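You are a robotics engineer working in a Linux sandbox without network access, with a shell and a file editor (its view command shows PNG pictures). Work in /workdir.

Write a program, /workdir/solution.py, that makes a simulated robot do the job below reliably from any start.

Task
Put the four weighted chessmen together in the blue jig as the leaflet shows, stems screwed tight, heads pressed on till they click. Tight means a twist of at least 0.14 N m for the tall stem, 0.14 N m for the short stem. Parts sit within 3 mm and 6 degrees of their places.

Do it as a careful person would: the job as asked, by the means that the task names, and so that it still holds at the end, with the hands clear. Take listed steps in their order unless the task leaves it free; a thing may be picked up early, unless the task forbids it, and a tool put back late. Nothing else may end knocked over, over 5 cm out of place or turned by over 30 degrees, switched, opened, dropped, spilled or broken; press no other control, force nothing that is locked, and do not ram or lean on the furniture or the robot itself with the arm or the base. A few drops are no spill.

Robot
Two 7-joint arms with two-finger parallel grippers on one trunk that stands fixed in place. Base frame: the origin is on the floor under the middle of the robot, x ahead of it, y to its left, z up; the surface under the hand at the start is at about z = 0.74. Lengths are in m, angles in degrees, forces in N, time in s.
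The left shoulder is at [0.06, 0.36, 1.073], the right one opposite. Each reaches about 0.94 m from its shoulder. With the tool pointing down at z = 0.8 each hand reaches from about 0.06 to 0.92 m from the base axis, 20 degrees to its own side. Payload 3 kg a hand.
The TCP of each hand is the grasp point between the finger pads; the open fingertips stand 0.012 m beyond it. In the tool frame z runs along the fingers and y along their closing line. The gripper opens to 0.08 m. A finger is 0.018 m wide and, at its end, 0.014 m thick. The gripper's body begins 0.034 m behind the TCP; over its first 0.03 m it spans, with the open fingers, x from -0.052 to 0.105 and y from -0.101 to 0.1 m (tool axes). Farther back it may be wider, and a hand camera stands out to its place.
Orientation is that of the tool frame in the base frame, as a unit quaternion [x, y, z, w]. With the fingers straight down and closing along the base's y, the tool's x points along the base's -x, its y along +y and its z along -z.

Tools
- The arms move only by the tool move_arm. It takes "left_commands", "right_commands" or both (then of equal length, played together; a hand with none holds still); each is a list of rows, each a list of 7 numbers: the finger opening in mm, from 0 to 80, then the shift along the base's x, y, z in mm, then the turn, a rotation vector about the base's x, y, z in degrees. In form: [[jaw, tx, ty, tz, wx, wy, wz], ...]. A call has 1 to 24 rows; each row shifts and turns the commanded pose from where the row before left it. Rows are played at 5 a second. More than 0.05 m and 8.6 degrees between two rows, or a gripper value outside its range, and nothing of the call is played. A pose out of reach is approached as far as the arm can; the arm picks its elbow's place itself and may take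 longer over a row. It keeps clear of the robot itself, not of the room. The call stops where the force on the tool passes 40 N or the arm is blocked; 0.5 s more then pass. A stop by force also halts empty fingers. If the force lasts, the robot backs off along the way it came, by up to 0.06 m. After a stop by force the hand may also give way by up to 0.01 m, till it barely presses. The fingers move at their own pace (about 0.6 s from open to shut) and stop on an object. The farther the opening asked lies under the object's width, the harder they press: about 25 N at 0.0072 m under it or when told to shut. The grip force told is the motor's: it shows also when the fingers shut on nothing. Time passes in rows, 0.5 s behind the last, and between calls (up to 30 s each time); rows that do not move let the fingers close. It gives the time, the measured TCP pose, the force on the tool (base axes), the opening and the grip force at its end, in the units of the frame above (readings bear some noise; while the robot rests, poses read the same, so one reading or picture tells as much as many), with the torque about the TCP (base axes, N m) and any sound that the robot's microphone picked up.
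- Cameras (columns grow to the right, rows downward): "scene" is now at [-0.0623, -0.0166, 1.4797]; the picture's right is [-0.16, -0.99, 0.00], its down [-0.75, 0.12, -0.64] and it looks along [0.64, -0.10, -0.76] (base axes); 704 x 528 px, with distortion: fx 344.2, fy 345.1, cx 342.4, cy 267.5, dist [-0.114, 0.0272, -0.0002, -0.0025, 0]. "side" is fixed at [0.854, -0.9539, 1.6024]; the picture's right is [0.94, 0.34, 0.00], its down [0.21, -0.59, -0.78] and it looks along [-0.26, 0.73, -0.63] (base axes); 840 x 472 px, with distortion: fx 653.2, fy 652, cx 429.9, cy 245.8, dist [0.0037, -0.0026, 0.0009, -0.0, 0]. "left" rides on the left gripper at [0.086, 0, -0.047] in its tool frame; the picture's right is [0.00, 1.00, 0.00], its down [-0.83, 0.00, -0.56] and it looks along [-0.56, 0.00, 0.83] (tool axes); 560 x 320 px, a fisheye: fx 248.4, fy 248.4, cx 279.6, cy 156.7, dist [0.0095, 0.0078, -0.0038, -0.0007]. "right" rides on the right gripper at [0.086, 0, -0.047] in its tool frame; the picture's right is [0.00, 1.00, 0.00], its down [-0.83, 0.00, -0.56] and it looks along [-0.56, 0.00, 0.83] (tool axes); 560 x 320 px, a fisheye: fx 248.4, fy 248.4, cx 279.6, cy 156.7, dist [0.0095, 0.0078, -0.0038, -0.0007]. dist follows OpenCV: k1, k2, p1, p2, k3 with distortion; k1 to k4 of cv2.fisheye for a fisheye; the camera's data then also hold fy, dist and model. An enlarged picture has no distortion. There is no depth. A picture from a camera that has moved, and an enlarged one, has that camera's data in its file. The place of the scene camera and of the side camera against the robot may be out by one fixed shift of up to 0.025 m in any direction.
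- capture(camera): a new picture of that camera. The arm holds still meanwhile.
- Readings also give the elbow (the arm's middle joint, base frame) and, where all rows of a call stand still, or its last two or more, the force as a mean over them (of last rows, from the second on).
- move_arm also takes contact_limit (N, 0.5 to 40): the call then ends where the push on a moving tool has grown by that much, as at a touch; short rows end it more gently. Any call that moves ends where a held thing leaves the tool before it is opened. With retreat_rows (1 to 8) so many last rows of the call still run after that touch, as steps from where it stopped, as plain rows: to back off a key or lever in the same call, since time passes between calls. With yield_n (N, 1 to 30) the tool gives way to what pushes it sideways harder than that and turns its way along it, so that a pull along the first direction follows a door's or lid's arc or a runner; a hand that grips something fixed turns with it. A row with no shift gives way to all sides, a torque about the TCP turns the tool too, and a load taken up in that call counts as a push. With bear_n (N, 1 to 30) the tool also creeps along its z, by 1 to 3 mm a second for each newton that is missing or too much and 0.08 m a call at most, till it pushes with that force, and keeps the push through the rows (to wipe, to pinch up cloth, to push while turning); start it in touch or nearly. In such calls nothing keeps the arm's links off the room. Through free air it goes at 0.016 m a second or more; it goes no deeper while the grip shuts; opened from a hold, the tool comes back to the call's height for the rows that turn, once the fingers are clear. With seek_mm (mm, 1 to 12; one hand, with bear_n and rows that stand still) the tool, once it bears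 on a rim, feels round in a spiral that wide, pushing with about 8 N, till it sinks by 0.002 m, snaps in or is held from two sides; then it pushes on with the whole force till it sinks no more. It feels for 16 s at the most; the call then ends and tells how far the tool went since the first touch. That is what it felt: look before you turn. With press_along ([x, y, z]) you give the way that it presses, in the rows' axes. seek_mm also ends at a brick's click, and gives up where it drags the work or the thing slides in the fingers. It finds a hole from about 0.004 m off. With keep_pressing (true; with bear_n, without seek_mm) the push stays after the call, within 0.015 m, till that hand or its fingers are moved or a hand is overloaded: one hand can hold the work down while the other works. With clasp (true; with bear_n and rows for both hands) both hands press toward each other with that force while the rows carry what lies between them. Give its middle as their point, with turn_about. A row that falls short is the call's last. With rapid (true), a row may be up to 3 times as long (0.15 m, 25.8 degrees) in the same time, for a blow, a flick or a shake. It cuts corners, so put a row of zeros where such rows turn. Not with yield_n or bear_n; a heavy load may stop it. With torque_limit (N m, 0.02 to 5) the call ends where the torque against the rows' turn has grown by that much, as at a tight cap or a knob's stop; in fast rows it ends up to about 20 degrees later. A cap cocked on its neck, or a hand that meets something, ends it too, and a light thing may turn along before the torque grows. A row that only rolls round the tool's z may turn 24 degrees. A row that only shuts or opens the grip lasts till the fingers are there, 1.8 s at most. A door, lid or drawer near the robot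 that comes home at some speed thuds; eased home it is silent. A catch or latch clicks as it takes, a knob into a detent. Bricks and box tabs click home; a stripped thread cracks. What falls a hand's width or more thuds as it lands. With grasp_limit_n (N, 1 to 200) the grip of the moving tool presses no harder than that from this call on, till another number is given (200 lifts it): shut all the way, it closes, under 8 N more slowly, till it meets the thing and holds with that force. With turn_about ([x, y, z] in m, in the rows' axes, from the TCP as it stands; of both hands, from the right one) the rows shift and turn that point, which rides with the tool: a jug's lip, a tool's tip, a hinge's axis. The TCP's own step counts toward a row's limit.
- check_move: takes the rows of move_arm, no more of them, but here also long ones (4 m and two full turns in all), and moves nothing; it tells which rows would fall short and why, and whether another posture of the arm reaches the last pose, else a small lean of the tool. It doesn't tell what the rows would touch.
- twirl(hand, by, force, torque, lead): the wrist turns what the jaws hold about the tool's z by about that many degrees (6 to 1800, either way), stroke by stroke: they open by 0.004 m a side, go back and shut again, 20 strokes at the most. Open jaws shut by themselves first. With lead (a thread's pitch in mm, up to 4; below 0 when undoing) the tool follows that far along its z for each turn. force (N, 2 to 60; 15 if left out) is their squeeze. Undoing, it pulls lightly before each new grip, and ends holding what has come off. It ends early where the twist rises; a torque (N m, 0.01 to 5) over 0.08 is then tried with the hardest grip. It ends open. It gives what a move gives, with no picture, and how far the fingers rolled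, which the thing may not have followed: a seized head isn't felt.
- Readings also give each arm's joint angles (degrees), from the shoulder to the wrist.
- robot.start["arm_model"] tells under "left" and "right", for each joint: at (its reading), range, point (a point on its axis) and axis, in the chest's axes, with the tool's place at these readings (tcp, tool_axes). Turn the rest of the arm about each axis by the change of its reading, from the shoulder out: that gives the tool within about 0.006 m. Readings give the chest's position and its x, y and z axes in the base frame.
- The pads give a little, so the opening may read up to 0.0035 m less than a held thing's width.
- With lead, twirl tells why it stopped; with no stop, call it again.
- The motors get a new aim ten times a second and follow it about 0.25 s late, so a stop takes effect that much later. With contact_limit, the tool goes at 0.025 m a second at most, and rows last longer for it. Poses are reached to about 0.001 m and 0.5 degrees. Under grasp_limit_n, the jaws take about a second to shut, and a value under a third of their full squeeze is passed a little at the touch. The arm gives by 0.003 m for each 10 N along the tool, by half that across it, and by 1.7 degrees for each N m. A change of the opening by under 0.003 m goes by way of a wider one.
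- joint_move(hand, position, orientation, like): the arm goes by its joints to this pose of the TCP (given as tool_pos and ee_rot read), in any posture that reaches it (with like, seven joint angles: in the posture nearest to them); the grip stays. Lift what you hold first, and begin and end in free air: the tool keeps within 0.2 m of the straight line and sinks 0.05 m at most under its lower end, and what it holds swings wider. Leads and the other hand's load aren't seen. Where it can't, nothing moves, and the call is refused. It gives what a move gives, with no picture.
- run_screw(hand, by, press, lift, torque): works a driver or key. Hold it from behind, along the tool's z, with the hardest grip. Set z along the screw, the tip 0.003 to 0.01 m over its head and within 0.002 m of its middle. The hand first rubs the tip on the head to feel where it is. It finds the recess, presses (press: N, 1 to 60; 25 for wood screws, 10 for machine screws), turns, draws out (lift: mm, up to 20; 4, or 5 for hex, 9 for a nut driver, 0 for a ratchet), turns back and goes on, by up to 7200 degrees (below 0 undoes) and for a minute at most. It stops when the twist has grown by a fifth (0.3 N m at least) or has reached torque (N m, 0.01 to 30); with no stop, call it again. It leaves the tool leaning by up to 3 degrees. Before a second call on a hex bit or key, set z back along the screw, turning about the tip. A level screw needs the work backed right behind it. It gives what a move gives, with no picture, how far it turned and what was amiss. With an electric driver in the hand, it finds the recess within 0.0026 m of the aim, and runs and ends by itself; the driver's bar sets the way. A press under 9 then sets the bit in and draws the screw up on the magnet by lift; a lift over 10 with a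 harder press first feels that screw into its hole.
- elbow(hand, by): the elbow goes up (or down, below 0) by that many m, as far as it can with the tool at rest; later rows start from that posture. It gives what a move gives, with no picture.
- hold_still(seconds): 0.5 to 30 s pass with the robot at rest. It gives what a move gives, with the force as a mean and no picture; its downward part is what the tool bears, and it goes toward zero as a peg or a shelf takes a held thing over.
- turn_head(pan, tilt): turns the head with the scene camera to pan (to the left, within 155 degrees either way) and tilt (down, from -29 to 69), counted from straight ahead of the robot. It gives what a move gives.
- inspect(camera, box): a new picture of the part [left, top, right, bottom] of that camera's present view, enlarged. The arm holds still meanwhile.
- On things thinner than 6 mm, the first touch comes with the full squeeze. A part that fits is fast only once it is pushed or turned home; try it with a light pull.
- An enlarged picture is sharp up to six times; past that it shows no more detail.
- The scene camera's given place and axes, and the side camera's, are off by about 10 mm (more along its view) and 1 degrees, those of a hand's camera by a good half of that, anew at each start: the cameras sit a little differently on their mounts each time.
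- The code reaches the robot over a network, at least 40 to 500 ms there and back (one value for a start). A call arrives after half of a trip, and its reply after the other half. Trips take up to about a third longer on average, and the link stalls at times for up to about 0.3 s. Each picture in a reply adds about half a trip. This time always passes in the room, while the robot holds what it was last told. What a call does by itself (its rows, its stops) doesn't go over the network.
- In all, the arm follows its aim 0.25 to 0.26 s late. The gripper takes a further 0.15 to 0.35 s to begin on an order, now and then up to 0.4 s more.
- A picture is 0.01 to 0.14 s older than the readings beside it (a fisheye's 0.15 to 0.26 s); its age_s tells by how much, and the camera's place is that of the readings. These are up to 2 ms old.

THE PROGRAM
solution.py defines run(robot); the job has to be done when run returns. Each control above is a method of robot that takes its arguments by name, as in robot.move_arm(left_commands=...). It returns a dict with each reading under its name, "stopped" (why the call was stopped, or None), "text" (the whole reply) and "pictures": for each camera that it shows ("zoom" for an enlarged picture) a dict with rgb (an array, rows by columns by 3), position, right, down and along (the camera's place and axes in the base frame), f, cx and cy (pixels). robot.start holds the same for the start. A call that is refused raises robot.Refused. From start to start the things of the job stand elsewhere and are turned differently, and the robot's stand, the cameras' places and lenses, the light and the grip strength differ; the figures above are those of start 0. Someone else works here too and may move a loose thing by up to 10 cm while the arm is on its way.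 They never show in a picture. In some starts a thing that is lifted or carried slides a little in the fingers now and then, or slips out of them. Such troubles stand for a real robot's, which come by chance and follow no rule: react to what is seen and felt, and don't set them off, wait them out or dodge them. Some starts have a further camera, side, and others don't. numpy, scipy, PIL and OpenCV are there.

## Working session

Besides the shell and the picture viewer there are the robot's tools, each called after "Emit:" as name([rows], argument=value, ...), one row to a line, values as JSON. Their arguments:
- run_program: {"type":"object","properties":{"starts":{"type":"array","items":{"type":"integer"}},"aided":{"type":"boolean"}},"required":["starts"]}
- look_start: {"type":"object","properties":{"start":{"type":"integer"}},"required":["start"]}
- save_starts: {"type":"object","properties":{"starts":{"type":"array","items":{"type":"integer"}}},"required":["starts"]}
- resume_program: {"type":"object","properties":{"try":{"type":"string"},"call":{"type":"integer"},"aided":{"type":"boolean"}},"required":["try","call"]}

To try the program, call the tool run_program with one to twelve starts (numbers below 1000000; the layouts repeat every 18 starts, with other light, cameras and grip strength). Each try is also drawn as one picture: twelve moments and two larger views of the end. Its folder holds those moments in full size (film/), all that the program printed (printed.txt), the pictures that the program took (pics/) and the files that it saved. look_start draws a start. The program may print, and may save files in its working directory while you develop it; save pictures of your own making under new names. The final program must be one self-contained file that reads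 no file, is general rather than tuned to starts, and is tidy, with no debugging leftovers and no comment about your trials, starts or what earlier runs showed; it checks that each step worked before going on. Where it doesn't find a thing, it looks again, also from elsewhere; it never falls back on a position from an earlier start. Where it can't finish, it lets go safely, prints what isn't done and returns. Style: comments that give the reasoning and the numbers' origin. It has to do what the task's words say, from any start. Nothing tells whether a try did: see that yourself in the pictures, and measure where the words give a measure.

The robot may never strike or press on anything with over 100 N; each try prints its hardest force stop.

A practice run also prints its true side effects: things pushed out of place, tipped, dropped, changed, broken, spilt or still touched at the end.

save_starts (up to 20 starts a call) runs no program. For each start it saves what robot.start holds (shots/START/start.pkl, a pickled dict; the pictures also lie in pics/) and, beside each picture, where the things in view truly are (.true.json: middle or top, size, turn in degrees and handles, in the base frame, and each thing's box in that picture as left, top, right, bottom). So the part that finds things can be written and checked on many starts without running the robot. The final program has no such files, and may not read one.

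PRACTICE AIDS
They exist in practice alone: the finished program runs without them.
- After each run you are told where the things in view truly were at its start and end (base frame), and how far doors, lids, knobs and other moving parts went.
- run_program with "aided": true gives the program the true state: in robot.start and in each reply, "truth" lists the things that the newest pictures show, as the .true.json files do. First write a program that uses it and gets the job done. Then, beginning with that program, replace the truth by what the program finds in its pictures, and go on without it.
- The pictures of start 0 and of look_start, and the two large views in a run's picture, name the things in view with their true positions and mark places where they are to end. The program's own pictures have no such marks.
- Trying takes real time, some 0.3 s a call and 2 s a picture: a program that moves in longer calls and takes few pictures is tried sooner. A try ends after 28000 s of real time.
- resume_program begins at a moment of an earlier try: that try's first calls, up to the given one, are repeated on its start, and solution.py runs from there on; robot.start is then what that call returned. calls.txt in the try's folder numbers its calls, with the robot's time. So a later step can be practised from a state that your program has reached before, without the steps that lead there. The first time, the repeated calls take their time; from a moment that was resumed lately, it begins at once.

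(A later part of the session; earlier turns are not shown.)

View /workdir/pics/a.png

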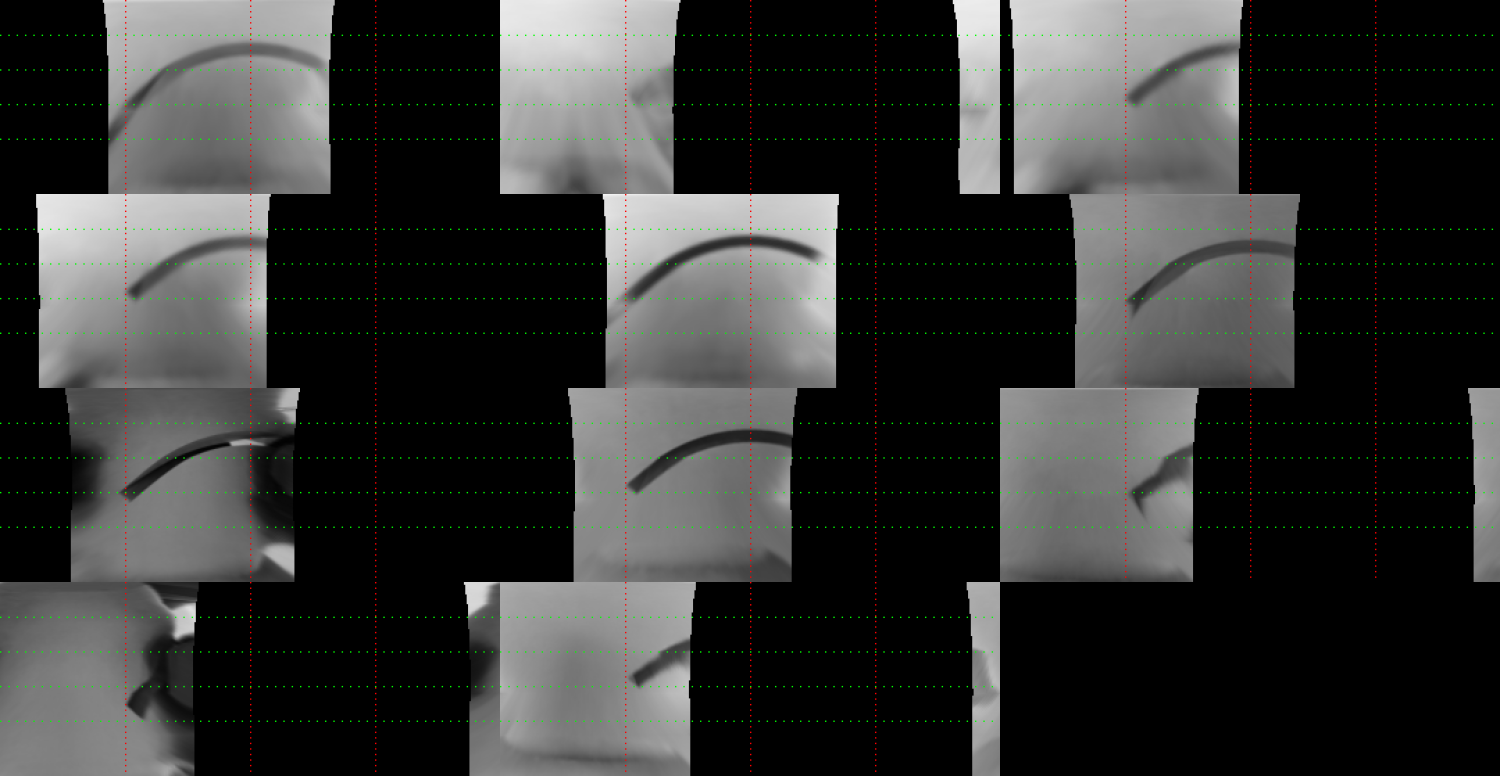

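```bash
cd /workdir; ls; wc -l dev/src/*.py; cat dev/src/10_base.py dev/src/12_dev.py dev/src/15_shapes.py
```

```text
data
dev
pics
runs
shots
solution.py
start0
tools_montage.py
tools_stats.py
tools_stats2.py
   55 dev/src/10_base.py
   33 dev/src/12_dev.py
  168 dev/src/15_shapes.py
  279 dev/src/20_vision.py
  101 dev/src/25_find.py
  115 dev/src/27_table.py
  138 dev/src/30_arm.py
  167 dev/src/35_room.py
  156 dev/src/40_plan.py
  302 dev/src/50_job.py
 1514 total
import functools
import itertools
import math

import cv2
import numpy as np
from scipy.spatial import ConvexHull, cKDTree
from scipy.spatial.transform import Rotation

# Lengths are in mm and angles in degrees throughout; only the robot's own calls use metres.
UP = np.array([0.0, 0.0, 1.0])


def turn(vector):
    """The matrix of a rotation vector."""
    return cv2.Rodrigues(np.radians(np.asarray(vector, float)))[0]


def turn_between(a, b):
    """The rotation vector, in base axes, that takes orientation a to b."""
    return Rotation.from_matrix(b @ a.T).as_rotvec(degrees=True)


def about_z(angle):
    return turn([0, 0, angle])


def tool_axes(yaw, lean=0.0):
    """Fingers down, closing line level. A positive lean lowers the camera's side of the hand."""
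    return about_z(yaw) @ turn([0, -lean, 0]) @ np.diag([-1.0, 1.0, -1.0])


def yaw_of(tool):
    return math.degrees(math.atan2(-tool[0, 1], tool[1, 1]))


def lean_of(up):
    """The tool's lean, from the upward direction in its frame."""
    return math.degrees(math.atan2(-up[0], -up[2]))


def bearing(vector):
    return math.degrees(math.atan2(vector[1], vector[0]))


def wrap(angle, period=360.0):
    return (angle + period / 2) % period - period / 2


def length(vector):
    return float(np.linalg.norm(vector))


def unit(vectors):
    return vectors / (np.linalg.norm(vectors, axis=-1, keepdims=True) + 1e-9)


# DEV-BEGIN
import pickle, traceback, time
np.set_printoptions(suppress=True, precision=1, linewidth=250)
DEV = dict(log=None, t=0.0, n=0, truth=[], fits=[], pics=[])
def note(*a):
    if DEV['log']: print('%6.1f' % DEV['t'], *[round(float(v), 2) if isinstance(v, (float, np.floating)) else v for v in a], file=DEV['log'], flush=True)
def dev_start(robot):
    DEV['log'] = open('log.txt', 'w'); DEV['cpu'] = time.process_time()
def dev_crash():
    note('CRASH', traceback.format_exc()); print('CRASH', traceback.format_exc()[-300:])
def dev_end():
    note('END cpu', time.process_time() - DEV['cpu'], 'pictures', DEV['n'])
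    pickle.dump(dict(fits=DEV['fits'], pics=DEV['pics']), open('data.pkl', 'wb'))
def dev_reply(arm, r):
    DEV['t'] = r.get('time_s', DEV['t'])
    if r.get('truth'): DEV['truth'] = r['truth']
    extra = [l[:150] for l in r.get('text', '').split('\n') if l and not l.startswith(('left_', 'right_', 'time_s', 'chest', 'head pan', 'right joints', 'left joints', 'stops so'))]
    note('  .', arm.side[0], arm.pose, 'F', arm.force, 'Tz', round(float(arm.torque[2]), 2), 'o', round(arm.opening, 1), 'q', arm.joints[[2, 3, 6]].round(), extra or '')
def dev_picture(r, name, camera):
    DEV['n'] += 1
    DEV['truth'] = r.get('truth', [])
    DEV['pics'].append(dict({k: v for k, v in r['pictures'][name].items() if k != 'rgb'}, camera=camera, t=DEV['t'], truth=DEV['truth']))
def dev_fit(tag, guess, found, view, hand=None):
    T = [t for t in DEV['truth'] if t['name'].replace('steel ', '') == guess.kind.name]
    t = min(T, key=lambda t: length(np.array(t['centre']) * 1000 - guess.centre), default=None)
    mid = lambda th: th.place(UP * th.kind.height / 2)
    true = '' if t is None else ('true-found', np.array(t['centre']) * 1000 - mid(found), 'yaw', round(float(wrap(t['yaw'] - found.yaw, found.kind.period or 360))), 'tilt', t['tilt'])
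    d = mid(found) - mid(guess)
    note(tag, str(guess), 'pic', DEV['n'], 'score', found.score, 'moved', d if hand is None else d @ hand.axes, turn_between(guess.axes, found.axes) @ (np.eye(3) if hand is None else hand.axes), *true)
    DEV['fits'].append(dict(tag=tag, kind=guess.kind.name, tone=guess.tone, guess=(guess.at, guess.axes), found=(found.at, found.axes, found.score), n=DEV['n'], eye=view.eye, axes=view.axes, truth=t, tool=None if hand is None else (hand.at, hand.axes)))
# DEV-END


# ---------------------------------------------------------------------------------------------------------
# The things of the job. Sizes were measured in enlarged pictures of the parts. A shape is a list of convex
# pieces, each given by its corners; z is the part's axis and z = 0 its underside.

def lathe(*rings, sides=24, centre=(0.0, 0.0)):
    """A convex piece turned from (radius, height) pairs."""
    angles = np.arange(sides) * 2 * math.pi / sides
    return np.vstack([np.c_[centre[0] + r * np.cos(angles), centre[1] + r * np.sin(angles), np.full(sides, z)]
                      for r, z in rings])


def block(xs, ys, zs):
    return np.array(list(itertools.product(xs, ys, zs)), float)


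def hexagon(flats, *heights):
    return lathe(*[(flats / math.sqrt(3), z) for z in heights], sides=6)


def foot_shape(flats):
    return [hexagon(flats, 0, 14), lathe((3.9, 14), (3.9, 34), sides=12)]


def stem_shape(rim, waist, collar):
    return [lathe((rim, 0), (rim, 5), (rim - 1.5, 6.2)), lathe((rim - 1.5, 6), (rim - 1.5, 11.3), waist[0]),
            lathe(*waist), lathe(waist[1], (7.5, 31)), lathe((7.5, 31), (7.5, collar - 7)),
            lathe((7.5, collar - 7), (11, collar - 3), (11, collar)),
            lathe((3.35, collar), (3.35, collar + 8), sides=12)]


def ring_of(count, radius, start=0.0):
    return [about_z(start + i * 360 / count)[:2, 0] * radius for i in range(count)]


NECK = [lathe((10, 0), (10, 3), (8.5, 4.2)), lathe((8.5, 4), (8.5, 13.5))]
MERLON = np.array([(r * math.cos(a), r * math.sin(a), z) for z in (22, 28) for r, half in ((13, 0.55), (9.5, 0.46))
                   for a in np.linspace(-half, half, 5)])


def skin_of(pieces, spacing=3.0):
    """Points all over the surface, for measuring clearances."""
    points = []
    for piece in pieces:
        for a, b, c in piece[ConvexHull(piece).simplices]:
            count = math.ceil(max(length(a - b), length(b - c), length(a - c)) / spacing)
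            u, v = np.argwhere(np.tri(count + 1)[::-1]).T[:, :, None] / count
            points.append(a + u * (b - a) + v * (c - a))
    return thin_out(np.vstack(points), spacing)


def thin_out(points, spacing):
    return points[np.unique(np.rint(points / spacing), axis=0, return_index=True)[1]]


class Kind:
    """A sort of part. `grip` holds the height of the TCP and that of the band which the pads touch, `middle` is
    the height of its centre of mass, and after a turn by `period` it looks the same (0: after any turn)."""

    def __init__(self, name, pieces, grip, grip_width, middle, period=0, shown=None):
        self.name, self.pieces, self.period = name, pieces, period
        self.role = name.split()[-1]
        (self.grip_at, self.band), self.grip_width, self.middle = grip, grip_width, middle
        self.shown = shown or pieces
        self.corners = np.vstack(pieces)
        self.height = self.corners[:, 2].max()
        self.radius = np.hypot(*self.corners[:, :2].T).max()
        self.skin = skin_of(pieces)
        self.box = np.array([[self.corners.min(0), self.corners.max(0)]])

    def upright_axes(self):
        step = {'rack': 3, 'foot': 12}.get(self.role, 45)
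        return [about_z(yaw) for yaw in range(0, max(1, self.period), step)]

    def fallen_axes(self):
        """The ways it can lie: at each tilt where its middle is lower than at the tilts next to it."""
        spin = about_z(30 if self.role == 'foot' else 90)
        poses = [turn([0, tilt, 0]) @ spin for tilt in range(182)]
        level = np.array([-((self.corners - UP * self.middle) @ axes[2]).min() for axes in poses])
        rests = [i for i in range(45, 181) if level[i] <= level[max(0, i - 8):i + 9].min()]
        return [about_z(yaw) @ poses[i] for i in rests for yaw in range(0, 360 if i < 178 else 1, 12)]


def weight_kind(name, width):
    # Polished steel mirrors the table in its side, so only the top face shows a dependable outline.
    return Kind(name, [lathe((width / 2, 0), (width / 2, 10))], (14, 6.5), width, 5,
                shown=[lathe((width / 2, 10), sides=36)])


LARGE_FOOT = Kind('large foot', foot_shape(46), (18.5, 10.5), 46, 8, 60)
SMALL_FOOT = Kind('small foot', foot_shape(40), (18.5, 10.5), 40, 8, 60)
LARGE_WEIGHT = weight_kind('large weight', 28)
SMALL_WEIGHT = weight_kind('small weight', 23)
TALL_STEM = Kind('tall stem', stem_shape(19, [(12.5, 17.5), (9, 25)], 73), (55, 53), 15, 30)
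SHORT_STEM = Kind('short stem', stem_shape(16.5, [(10.4, 16.5), (8.4, 24)], 53), (38.5, 37), 15, 22)
KING = Kind('king head', NECK + [lathe((8.5, 13.5), (13, 26), (13, 28), (7, 31)),
                                 block((-2.25, 2.25), (-2.25, 2.25), (31, 46)),
                                 block((-7, 7), (-2.25, 2.25), (37, 42))], (25, 27), 26, 19, 180)
QUEEN = Kind('queen head', NECK + [lathe((8.5, 13.5), (14, 28), (14, 30)), lathe((6, 30), (4, 32), (0.1, 33))]
             + [lathe((1.7, 30), (1.7, 31.5), (0.8, 32.5), sides=6, centre=c) for c in ring_of(8, 11.7)],
             (26, 28), 28, 19, 45)
BISHOP = Kind('bishop head', [NECK[0], lathe((8.5, 4), (8.5, 10)),
                              lathe((8.5, 10), (10.2, 16), (10, 22), (7, 29), (3.5, 32))], (20, 18), 20.4, 16)
ROOK = Kind('rook head', [lathe((10, 0), (10, 6)), lathe((10, 6), (13, 10), (13, 22))]
            + [MERLON @ about_z(45 + 90 * i).T for i in range(4)], (19, 16), 26, 14, 90)
RACK_PLATE = block((-115, 115), (-22, 22), (0, 8))
RACK = Kind('grey rack', [RACK_PLATE] + [lathe((3.2, 8), (3.2, 16), centre=(x, 0)) for x in (-90, -30, 30, 90)],
            (0, 0), 0, 4, 180, shown=[RACK_PLATE])

# The jig's x runs along its row of pockets from the rook to the king, its y from the back to the labels.
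JIG = Kind('blue jig', [block((-152, 152), (-36, 46), (0, 13))], (0, 0), 0, 6, 360)
JIG_TABS = skin_of([block((side * 152, side * 172), (-12, 12), (0, 11)) for side in (-1, 1)])
POCKET_FLOOR, POCKET_PLAY = 8.0, 1.2

# The leaflet's chessmen: the pocket's place along the jig, the colour, and the parts from the bottom up.
CHESSMEN = {
    'rook': (-114, 'black', (SMALL_FOOT, SMALL_WEIGHT, SHORT_STEM, ROOK)),
    'bishop': (-38, 'white', (SMALL_FOOT, SMALL_WEIGHT, SHORT_STEM, BISHOP)),
    'queen': (38, 'black', (LARGE_FOOT, LARGE_WEIGHT, TALL_STEM, QUEEN)),
    'king': (114, 'white', (LARGE_FOOT, LARGE_WEIGHT, TALL_STEM, KING)),
}


class Thing:
    """A part, the rack or the jig, where it is believed to be; `score` is how much of its outline was seen."""

    def __init__(self, kind, tone, at, axes, score=0.0):
        self.kind, self.tone, self.score = kind, tone, score
        self.at, self.axes = np.array(at, float), np.array(axes, float)

    def __str__(self):
        return f'{self.tone} {self.kind.name}'

    def moved(self, at=None, axes=None):
        return Thing(self.kind, self.tone, self.at if at is None else at, self.axes if axes is None else axes)

    def place(self, points):
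        return np.asarray(points, float) @ self.axes.T + self.at

    def local(self, points):
        return (points - self.at) @ self.axes

    def in_frame(self, origin, axes):
        return self.moved((self.at - origin) @ axes, axes.T @ self.axes)

    def from_frame(self, origin, axes):
        return self.moved(origin + axes @ self.at, axes @ self.axes)

    @property
    def centre(self):
        return self.at + self.axes[:, 2] * self.kind.middle

    @property
    def tilt(self):
        return math.degrees(math.acos(np.clip(self.axes[2, 2], -1, 1)))

    @property
    def yaw(self):
        return bearing(self.axes[:, 0])

    @property
    def skin(self):
        return self.place(self.kind.skin)

    def overlaps(self, other):
        mine, others = (t.place(UP * np.linspace(4, t.kind.height - 4, 8)[:, None]) for t in (self, other))
        return np.linalg.norm(mine[:, None] - others, axis=2).min() < 0.4 * (self.kind.grip_width + other.kind.grip_width)
```

```bash
cd /workdir; cat dev/src/20_vision.py dev/src/25_find.py
```

```text
# ---------------------------------------------------------------------------------------------------------
# Seeing: outlines of the known shapes are laid on the edges in the pictures.

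class View:
    """A picture with its camera. `mount` corrects the camera's given place and axes, in the camera's own axes."""

    def __init__(self, picture, camera, mount):
        self.lens, self.camera, self.layers = picture, camera, {}
        self.size = np.array(picture['rgb'].shape[1::-1])
        u, _, vt = np.linalg.svd([picture['right'], picture['down'], picture['along']])
        self.given = np.array(picture['position']) * 1000, (u @ vt).T
        self.correct(mount)

    def correct(self, mount):
        self.eye = self.given[0] + self.given[1] @ mount[:3]
        self.axes = self.given[1] @ turn(mount[3:])

    def project(self, points):
        lens = self.lens
        seen = (points - self.eye) @ self.axes
        xy = seen[..., :2] / np.maximum(seen[..., 2:], 1e-3)
        r2 = (xy ** 2).sum(-1, keepdims=True)
        if lens.get('model') == 'fisheye':
            r = np.sqrt(r2) + 1e-9
            angle = np.arctan(r)
            xy = xy * angle * np.polyval([*lens['dist'][::-1], 1], angle ** 2) / r
        elif lens.get('model'):
            k1, k2, p1, p2, k3 = lens['dist']
            xy = (xy * np.polyval([k3, k2, k1, 1], r2) + 2 * xy * (xy @ [p2, p1])[..., None] + r2 * [p2, p1])
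        return xy * [lens['f'], lens.get('fy', lens['f'])] + [lens['cx'], lens['cy']]

    def sharpness(self, point):
        """Pixels for each mm at that point."""
        return self.lens['f'] / length(point - self.eye)

    def shows(self, point, margin=0.0):
        return not np.isnan(self.sample('steel', point + np.array([[margin, 0, 0], [-margin, 0, 0],
                                                                   [0, margin, 0], [0, -margin, 0]]))).any()

    def layer(self, name):
        """Each tone has a measure that rises from a thing of that tone to the wood or the jig around it."""
        if name not in self.layers:
            rgb = cv2.GaussianBlur(self.lens['rgb'].astype(np.float32), (0, 0), 0.6)
            red, _, blue = cv2.split(rgb)
            high, low = rgb.max(2), rgb.min(2)
            self.layers = {'black': high, 'white': high - 1.35 * low, 'steel': high - low, 'blue': red - blue,
                           'pocket': 3 * blue, 'warmth': (red - blue) / (red + blue + 20)}
            if self.lens.get('model') == 'fisheye':
                # The fingers fill the bottom of a hand's picture, and the lens leaves its corners black.
                rows, columns = np.indices(high.shape)
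                off_axis = np.hypot(columns - self.lens['cx'], rows - self.lens['cy']) / self.lens['f']
                for layer in self.layers.values():
                    layer[(rows > self.lens['cy'] + 0.27 * self.lens['f']) | (off_axis > 1.0)] = np.nan
        return self.layers[name]

    def wood(self):
        """The table's warmth and brightness in this picture; it is the warmest large thing in any of them."""
        warmth, light = self.layer('warmth')[::3, ::3], self.layer('black')[::3, ::3]
        table = warmth > 0.35
        return (np.median(warmth[table]), np.median(light[table])) if table.mean() > 0.03 else (0.6, 190.0)

    def lookup(self, name, pixels):
        flat = np.clip(pixels, -9, 9999).astype(np.float32).reshape(-1, pixels.shape[-2], 2)
        values = cv2.remap(self.layer(name), flat, None, cv2.INTER_LINEAR, borderValue=np.nan)
        return values.reshape(pixels.shape[:-1])

    def sample(self, name, points):
        return self.lookup(name, self.project(points))


# The hand cameras' place and line of sight in the tool frame, from the robot's description.
CAMERA_PLACE, CAMERA_ALONG = np.array([86.0, 0, -47]), np.array([-0.56, 0, 0.83])


class Cameras:
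    def __init__(self, robot):
        self.robot = robot
        self.mounts = {camera: np.zeros(6) for camera in ('scene', 'left', 'right')}

    def capture(self, camera):
        return self.view(self.robot.capture(camera=camera), camera, camera)

    def enlarge(self, whole, points):
        """An enlarged picture of the part of the present view that holds these points."""
        pixels = whole.project(points)
        low = np.clip(pixels.min(0), 0, whole.size - 40)
        high = np.clip(pixels.max(0), low + 40, whole.size)
        return self.view(self.robot.inspect(camera=whole.camera, box=[*map(float, low), *map(float, high)]),
                         'zoom', whole.camera)

    def view(self, reply, name, camera):
        dev_picture(reply, name, camera)  # DEV
        return View(reply['pictures'][name], camera, self.mounts[camera])


def outline(pieces, eye, spacing):
    """Points on the outline of a union of convex pieces as seen from `eye`, and the outward normals there."""
    middle = np.vstack(pieces).mean(0)
    distance = length(middle - eye)
    axes = about_z(bearing(middle - eye)) @ turn([0, math.degrees(math.acos((middle - eye)[2] / distance)), 0])

    def flatten(points):
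        seen = (points - eye) @ axes
        return seen[:, :2] / seen[:, 2:] * distance

    hulls, points, tangents = [], [], []
    for piece in pieces:
        flat = flatten(piece).astype(np.float32)
        loop = cv2.convexHull(flat, returnPoints=False)[:, 0]
        hulls.append(flat[loop])
        loop = np.append(loop, loop[0])
        run = np.append(0, np.hypot(*(flat[loop[1:]] - flat[loop[:-1]]).T).cumsum())
        marks = np.arange(spacing / 2, run[-1], spacing)
        side = np.searchsorted(run, marks) - 1
        edge = piece[loop[side + 1]] - piece[loop[side]]
        points.append(piece[loop[side]] + edge * ((marks - run[side]) / (run[side + 1] - run[side]))[:, None])
        tangents.append(edge)
    points = np.vstack(points)
    normals = unit(np.cross(np.vstack(tangents), points - eye))
    if len(pieces) > 1:
        # A point is on the union's outline if half a mm farther out no piece covers the view.
        low = np.vstack(hulls).min(0) - 2
        cover = np.zeros(((np.vstack(hulls).max(0) - low + 2) * 5).astype(int)[::-1], np.uint8)
        for hull in hulls:
            cv2.fillConvexPoly(cover, np.rint((hull - low) * 5).astype(np.int32), 1)
        column, row = np.rint((flatten(points + 0.5 * normals) - low) * 5).astype(int).T
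        free = cover[row, column] == 0
        points, normals = points[free], normals[free]
    return points, normals


def outline_of(thing, view, spacing=None):
    spacing = spacing or max(0.8, 2.0 / view.sharpness(thing.at), thing.kind.radius / 40)
    return outline([thing.place(piece) for piece in thing.kind.shown], view.eye, spacing)


def find_edges(view, layer, points, normals, reach):
    """For each outline point, how far out (mm) the layer rises most steeply, and a weight from 0 to 1 for that.

    Points outside the picture get the weight NaN."""
    pixel = 1 / view.sharpness(points.mean(0))
    step = max(pixel / 2, reach / 24)
    span = max(1, round(max(pixel, 0.25) / step))
    count = math.ceil(max(reach, 1.5 * pixel) / step)
    offsets = np.arange(-count - span, count + span + 1) * step
    start = view.project(points)
    pixels = start[:, None] + (view.project(points + normals) - start)[:, None] * offsets[:, None]
    profile = view.lookup(layer, pixels)
    rise = profile[:, 2 * span:] - profile[:, :-2 * span]
    unseen = np.isnan(rise).any(1)
    rise[unseen] = 0
    best = (rise * (1 - 0.4 * np.linspace(-1, 1, rise.shape[1]) ** 2))[:, 1:-1].argmax(1) + 1
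    before, peak, after = (rise[np.arange(len(best)), best + k] for k in (-1, 0, 1))
    fraction = np.clip((after - before) / (2 * np.maximum(2 * peak - before - after, 1e-3)), -1, 1)
    weight = np.clip((peak - 8) / 25, 0, 1)
    return offsets[best + span] + fraction * step, np.where(unseen, np.nan, weight)


def solve_robustly(rows, misses, weights, noise, prior_rows, prior_misses):
    """Least squares in which edges that belong to something else lose their say."""
    change = np.zeros(rows.shape[1])
    for widen in (3.0, 2.0, 1.3, 1.0, 1.0):
        say = weights / (1 + ((rows @ change - misses) / (noise * widen)) ** 2) ** 2 / noise ** 2
        normal = (rows * say[:, None]).T
        change = np.linalg.solve(normal @ rows + prior_rows.T @ prior_rows,
                                 normal @ misses + prior_rows.T @ prior_misses)
    return change


def motion_rows(points, normals, pivot):
    """How far each outline point moves along its normal for a shift (mm) and a turn (degrees) about `pivot`."""
    return np.c_[normals, np.radians(np.cross(points - pivot, normals))]


def fit(thing, views, slack, reaches=(3.0, 1.5, 1.0), frame=np.eye(3)):
    """The thing moved so that its outline lies on the pictures' edges, with its score.

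    `slack` is how far it may be expected to shift (mm) and turn (degrees) along the axes of `frame`."""
    views = [view for view in views if view.shows(thing.centre)]
    fitted, total = thing.moved(), np.zeros(6)
    if not views:
        return fitted
    prior = np.kron(np.eye(2), frame.T) / np.array(slack)[:, None]
    for reach in reaches:
        found = []
        for view in views:
            points, normals = outline_of(fitted, view)
            misses, weights = find_edges(view, thing.tone, points, normals, reach)
            noise = math.hypot(0.12, 0.4 / view.sharpness(thing.at), reach / 6)
            found.append(np.c_[motion_rows(points, normals, fitted.centre), misses, weights, 0 * misses + noise])
        found = np.vstack(found)
        found = found[~np.isnan(found[:, 7])]
        if len(found) < 10:
            return thing.moved()
        rows, (misses, weights, noise) = found[:, :6], found[:, 6:].T
        # Neighbouring points share their errors, so they count for a quarter each.
        change = solve_robustly(rows, misses, weights / 4, noise, prior, -prior @ total)
        total += change
        centre, fitted.axes = fitted.centre + change[:3], turn(change[3:]) @ fitted.axes
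        fitted.at = centre - fitted.axes[:, 2] * thing.kind.middle
        fitted.score = float(np.mean(weights * np.exp(-((rows @ change - misses) / (noise + 0.3)) ** 2)))
    return fitted


def pocket_rims(jig, eye):
    points, normals = [], []
    for along, _, kinds in CHESSMEN.values():
        corners = jig.place(hexagon(kinds[0].grip_width + POCKET_PLAY, JIG.height) + [along, 0, 0])
        for a, b in zip(corners, np.roll(corners, -1, 0)):
            points.append(a + (b - a) * np.linspace(0.15, 0.85, 6)[:, None])
            normals.append(unit(np.cross(b - a, eye - points[-1])))
    return np.vstack(points), np.vstack(normals)


def calibrate(jig, views, mounts):
    """Finds the jig, the table's height and each camera's true mount from the jig's edges in all these views.

    A wrong mount moves the jig differently in views with different wrist turns, which tells the two apart.
    The unknowns are six for the jig, six for each camera, and three for the noise in each view's axes."""
    cameras = sorted({view.camera for view in views})
    views = [view for view in views if any(view.shows(jig.place([x, 0, 0])) for x in (-114, 0, 114))]
    doubt = np.r_[50, 50, 1.5, 0.01, 0.01, 10, np.tile([12, 12, 12, 1, 1, 1], len(cameras)), [0.04] * 3 * len(views)]
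    total = np.r_[np.zeros(6), np.concatenate([mounts[camera] for camera in cameras]), np.zeros(3 * len(views))]
    columns = [np.r_[6 + 6 * cameras.index(view.camera) + np.arange(6), 6 + 6 * len(cameras) + 3 * i + np.arange(3)]
               for i, view in enumerate(views)]
    for reach in (40, 25, 12, 6, 3, 1.5, 1, 1):
        found = []
        for view, own in zip(views, columns):
            view.correct(total[own[:6]] + np.r_[0, 0, 0, total[own[6:]]])
            points, normals = outline_of(jig, view)
            edges = [('blue', points, normals)]
            if reach <= 3:
                # Shadow and reflection blur the lower edges, so the fine rounds take the top face alone.
                top = jig.local(points)[:, 2] > JIG.height - 0.1
                edges = [('blue', points[top], normals[top]), ('pocket', *pocket_rims(jig, view.eye))]
            for layer, points, normals in edges:
                misses, weights = find_edges(view, layer, points, normals, reach)
                rows = np.zeros((len(points), len(total)))
                rows[:, :6] = motion_rows(points, normals, jig.at)
                camera_rows = -motion_rows(points, normals, view.eye) @ np.kron(np.eye(2), view.axes)
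                rows[:, own] = np.c_[camera_rows, camera_rows[:, 3:]]
                noise = math.hypot(0.07, 0.3 / view.sharpness(jig.at), reach / 10)
                found.append(np.c_[rows, misses, weights, 0 * misses + noise][~np.isnan(weights)])
        found = np.vstack(found)
        rows, (misses, weights, noise) = found[:, :-3], found[:, -3:].T
        change = solve_robustly(rows, misses, weights / 4, noise, np.diag(1 / doubt), -total / doubt)
        total += change
        jig = jig.moved(jig.at + change[:3], about_z(change[5]) @ jig.axes)
        jig.score = float(np.mean(weights * (abs(rows @ change - misses) < 2.5 * noise)))
    for i, camera in enumerate(cameras):
        mounts[camera] = total[6 + 6 * i:12 + 6 * i]
    return jig


# The table in cells of 2 mm, and those of them that a leaning hand can reach.
CELL = 2.0
GRID = np.stack(np.meshgrid(np.arange(240, 1100, CELL), np.arange(-720, 720, CELL), [0.0], indexing='ij'), -1)[:, :, 0]
REACHED = ((np.hypot(GRID[..., 0] - 60, abs(GRID[..., 1]) - 360) < 960) & (GRID[..., 0] > 270)
           & (abs(GRID[..., 1]) < 690)).astype(np.uint8)


def disc(width):
    return cv2.getStructuringElement(cv2.MORPH_ELLIPSE, (int(width / CELL) | 1,) * 2)


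def spot_jig(view, table):
    """The jig's rough place: the largest blue patch of its shape on the table, or None."""
    blue = (view.sample('warmth', GRID + UP * (table + JIG.height)) < -0.25).astype(np.uint8)
    patches = cv2.findContours(cv2.morphologyEx(blue, cv2.MORPH_CLOSE, disc(14)), cv2.RETR_EXTERNAL,
                               cv2.CHAIN_APPROX_SIMPLE)[0]
    for patch in sorted(patches, key=cv2.contourArea, reverse=True)[:1]:
        middle, (a, b), angle = cv2.minAreaRect(GRID[patch[:, 0, 1], patch[:, 0, 0], :2].astype(np.float32))
        if 270 < max(a, b) < 390 and 60 < min(a, b) < 125:
            # The labels face the robot, which puts the king on its left.
            return Thing(JIG, 'blue', [*middle, table], about_z((angle if a > b else angle + 90) % 180))
    return None


def not_bare(views, jig, height):
    """The grid's cells at that height where the views agree that they see neither wood nor jig."""
    seen, bare = np.zeros(GRID.shape[:2]), np.zeros(GRID.shape[:2])
    by_jig = (abs(jig.local(GRID)[..., :2]) < [210, 90]).all(-1)
    for view in views:
        pixels = view.project(GRID + UP * (jig.at[2] + height))
        warmth, light = view.lookup('warmth', pixels), view.lookup('black', pixels)
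        seen += ~np.isnan(warmth)
        # Black parts mirror the wood's colour, but far darker.
        bare += (warmth > 0.6 * view.wood[0]) & (light > 0.5 * view.wood[1]) | (warmth < -0.25) & by_jig
    return cv2.morphologyEx(((seen > 0) & (bare <= 0.2 * seen)).astype(np.uint8), cv2.MORPH_OPEN, disc(6))


def best_views(views, point, count=5):
    """The sharpest views of a point, each from a different place."""
    chosen = []
    for view in sorted(views, key=lambda v: (not v.shows(point, 40), -v.sharpness(point))):
        if len(chosen) < count and view.shows(point, 12) and all(length(view.eye - v.eye) > 5 for v in chosen):
            chosen.append(view)
    return chosen


def colours_inside(thing, views):
    """Warmth and brightness, as shares of the wood's, of points just inside the thing's outline."""
    colours = [np.zeros((0, 2))]
    for view in views:
        points, normals = outline_of(thing, view, 3.0)
        colours.append(np.c_[view.sample('warmth', points - 3 * normals),
                             view.sample('black', points - 3 * normals)] / view.wood)
    colours = np.vstack(colours)
    return colours[~np.isnan(colours).any(1)].T


def tone_fits(thing, views):
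    """Black parts show 0.14 to 0.35 of the wood's brightness and white ones over 0.75; only black ones, which
    mirror the table, come near its warmth."""
    warmth, light = colours_inside(thing, views)
    if len(light) == 0:
        return False
    if thing.tone == 'black':
        return np.median(light) < 0.5
    return -0.4 < np.median(warmth) < 0.65 and (thing.tone == 'steel' or np.median(light) > 0.5)


def has_gone(thing, view):
    """Whether the view shows bare wood where the thing should be. What hides it doesn't look like wood."""
    if not view.shows(thing.centre, 30):
        return False
    warmth, light = colours_inside(thing, [view])
    return len(light) > 5 and np.mean((warmth > 0.75) & (light > 0.6)) > 0.85


def best_place(kind, tones, axes, floor, spots, views):
    """For each tone, the thing at the spot where its outline meets the most contrast."""
    centre = np.r_[spots.mean(0), floor - ((kind.corners - UP * kind.middle) @ axes[2]).min()]
    thing = Thing(kind, None, centre - axes[:, 2] * kind.middle, axes)
    shifts = np.c_[spots - centre[:2], np.zeros(len(spots))]
    contrast = np.zeros((len(tones), len(spots)))
    for view in views:
        points, normals = outline_of(thing, view, max(3.0, kind.radius / 10))
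        moved = (view.project(centre + shifts) - view.project(centre))[:, None]
        inside, outside = (view.project(points + side * normals) + moved for side in (-1.5, 1.5))
        for i, tone in enumerate(tones):
            rise = np.nan_to_num(view.lookup(tone, outside) - view.lookup(tone, inside))
            contrast[i] += np.clip(rise / 60, 0, 1).mean(1) / len(views)
    return [Thing(kind, tone, thing.at + shifts[row.argmax()], axes, row.max()) for tone, row in zip(tones, contrast)]


def patches(cells):
    """The places of the cells in each connected patch; long patches come in pieces of 70 mm at most."""
    count, labels = cv2.connectedComponents(cells)
    for label in range(1, count):
        spots = GRID[labels == label][:, :2]
        size = np.ptp(spots, axis=0) + 1
        piece = (spots - spots.min(0)) // (size / np.ceil(size / 70))
        for index in np.unique(piece, axis=0):
            yield spots[(piece == index).all(1)]


def search(wanted, cells, views, floor_at, fallen=False):
    """The well-fitting places for the wanted (kind, tone) pairs among these cells of the grid, the best first."""
    found = []
    for near in patches(cells) if wanted else ():
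        heights, counts = np.unique(floor_at(near), return_counts=True)
        heights = heights[counts > 0.1 * len(near)]
        seeing = best_views(views, np.r_[near.mean(0), heights[0] + 15])
        guesses = []
        for kind in dict.fromkeys(kind for kind, _ in wanted) if seeing else ():
            tones = sorted({tone for k, tone in wanted if k is kind})
            tried = [guess for floor in heights for axes in (kind.fallen_axes() if fallen else kind.upright_axes())
                     for guess in best_place(kind, tones, axes, floor, near[floor_at(near) == floor], seeing[:4])]
            for tone in tones:
                guesses += sorted((g for g in tried if g.tone == tone), key=lambda g: -g.score)[:1 + fallen]
        guesses = [g for g in sorted(guesses, key=lambda g: -g.score) if g.score > 0.3 and tone_fits(g, seeing)]
        for guess in guesses[:3]:
            spin = 20 if guess.kind.period or fallen else 0.1
            tip = 8 if fallen else 0.3
            found.append(fit(guess, seeing, [3, 3, 1.5 if fallen else 0.7, tip, tip, spin]))
    return sorted(found, key=lambda thing: -thing.score)
```

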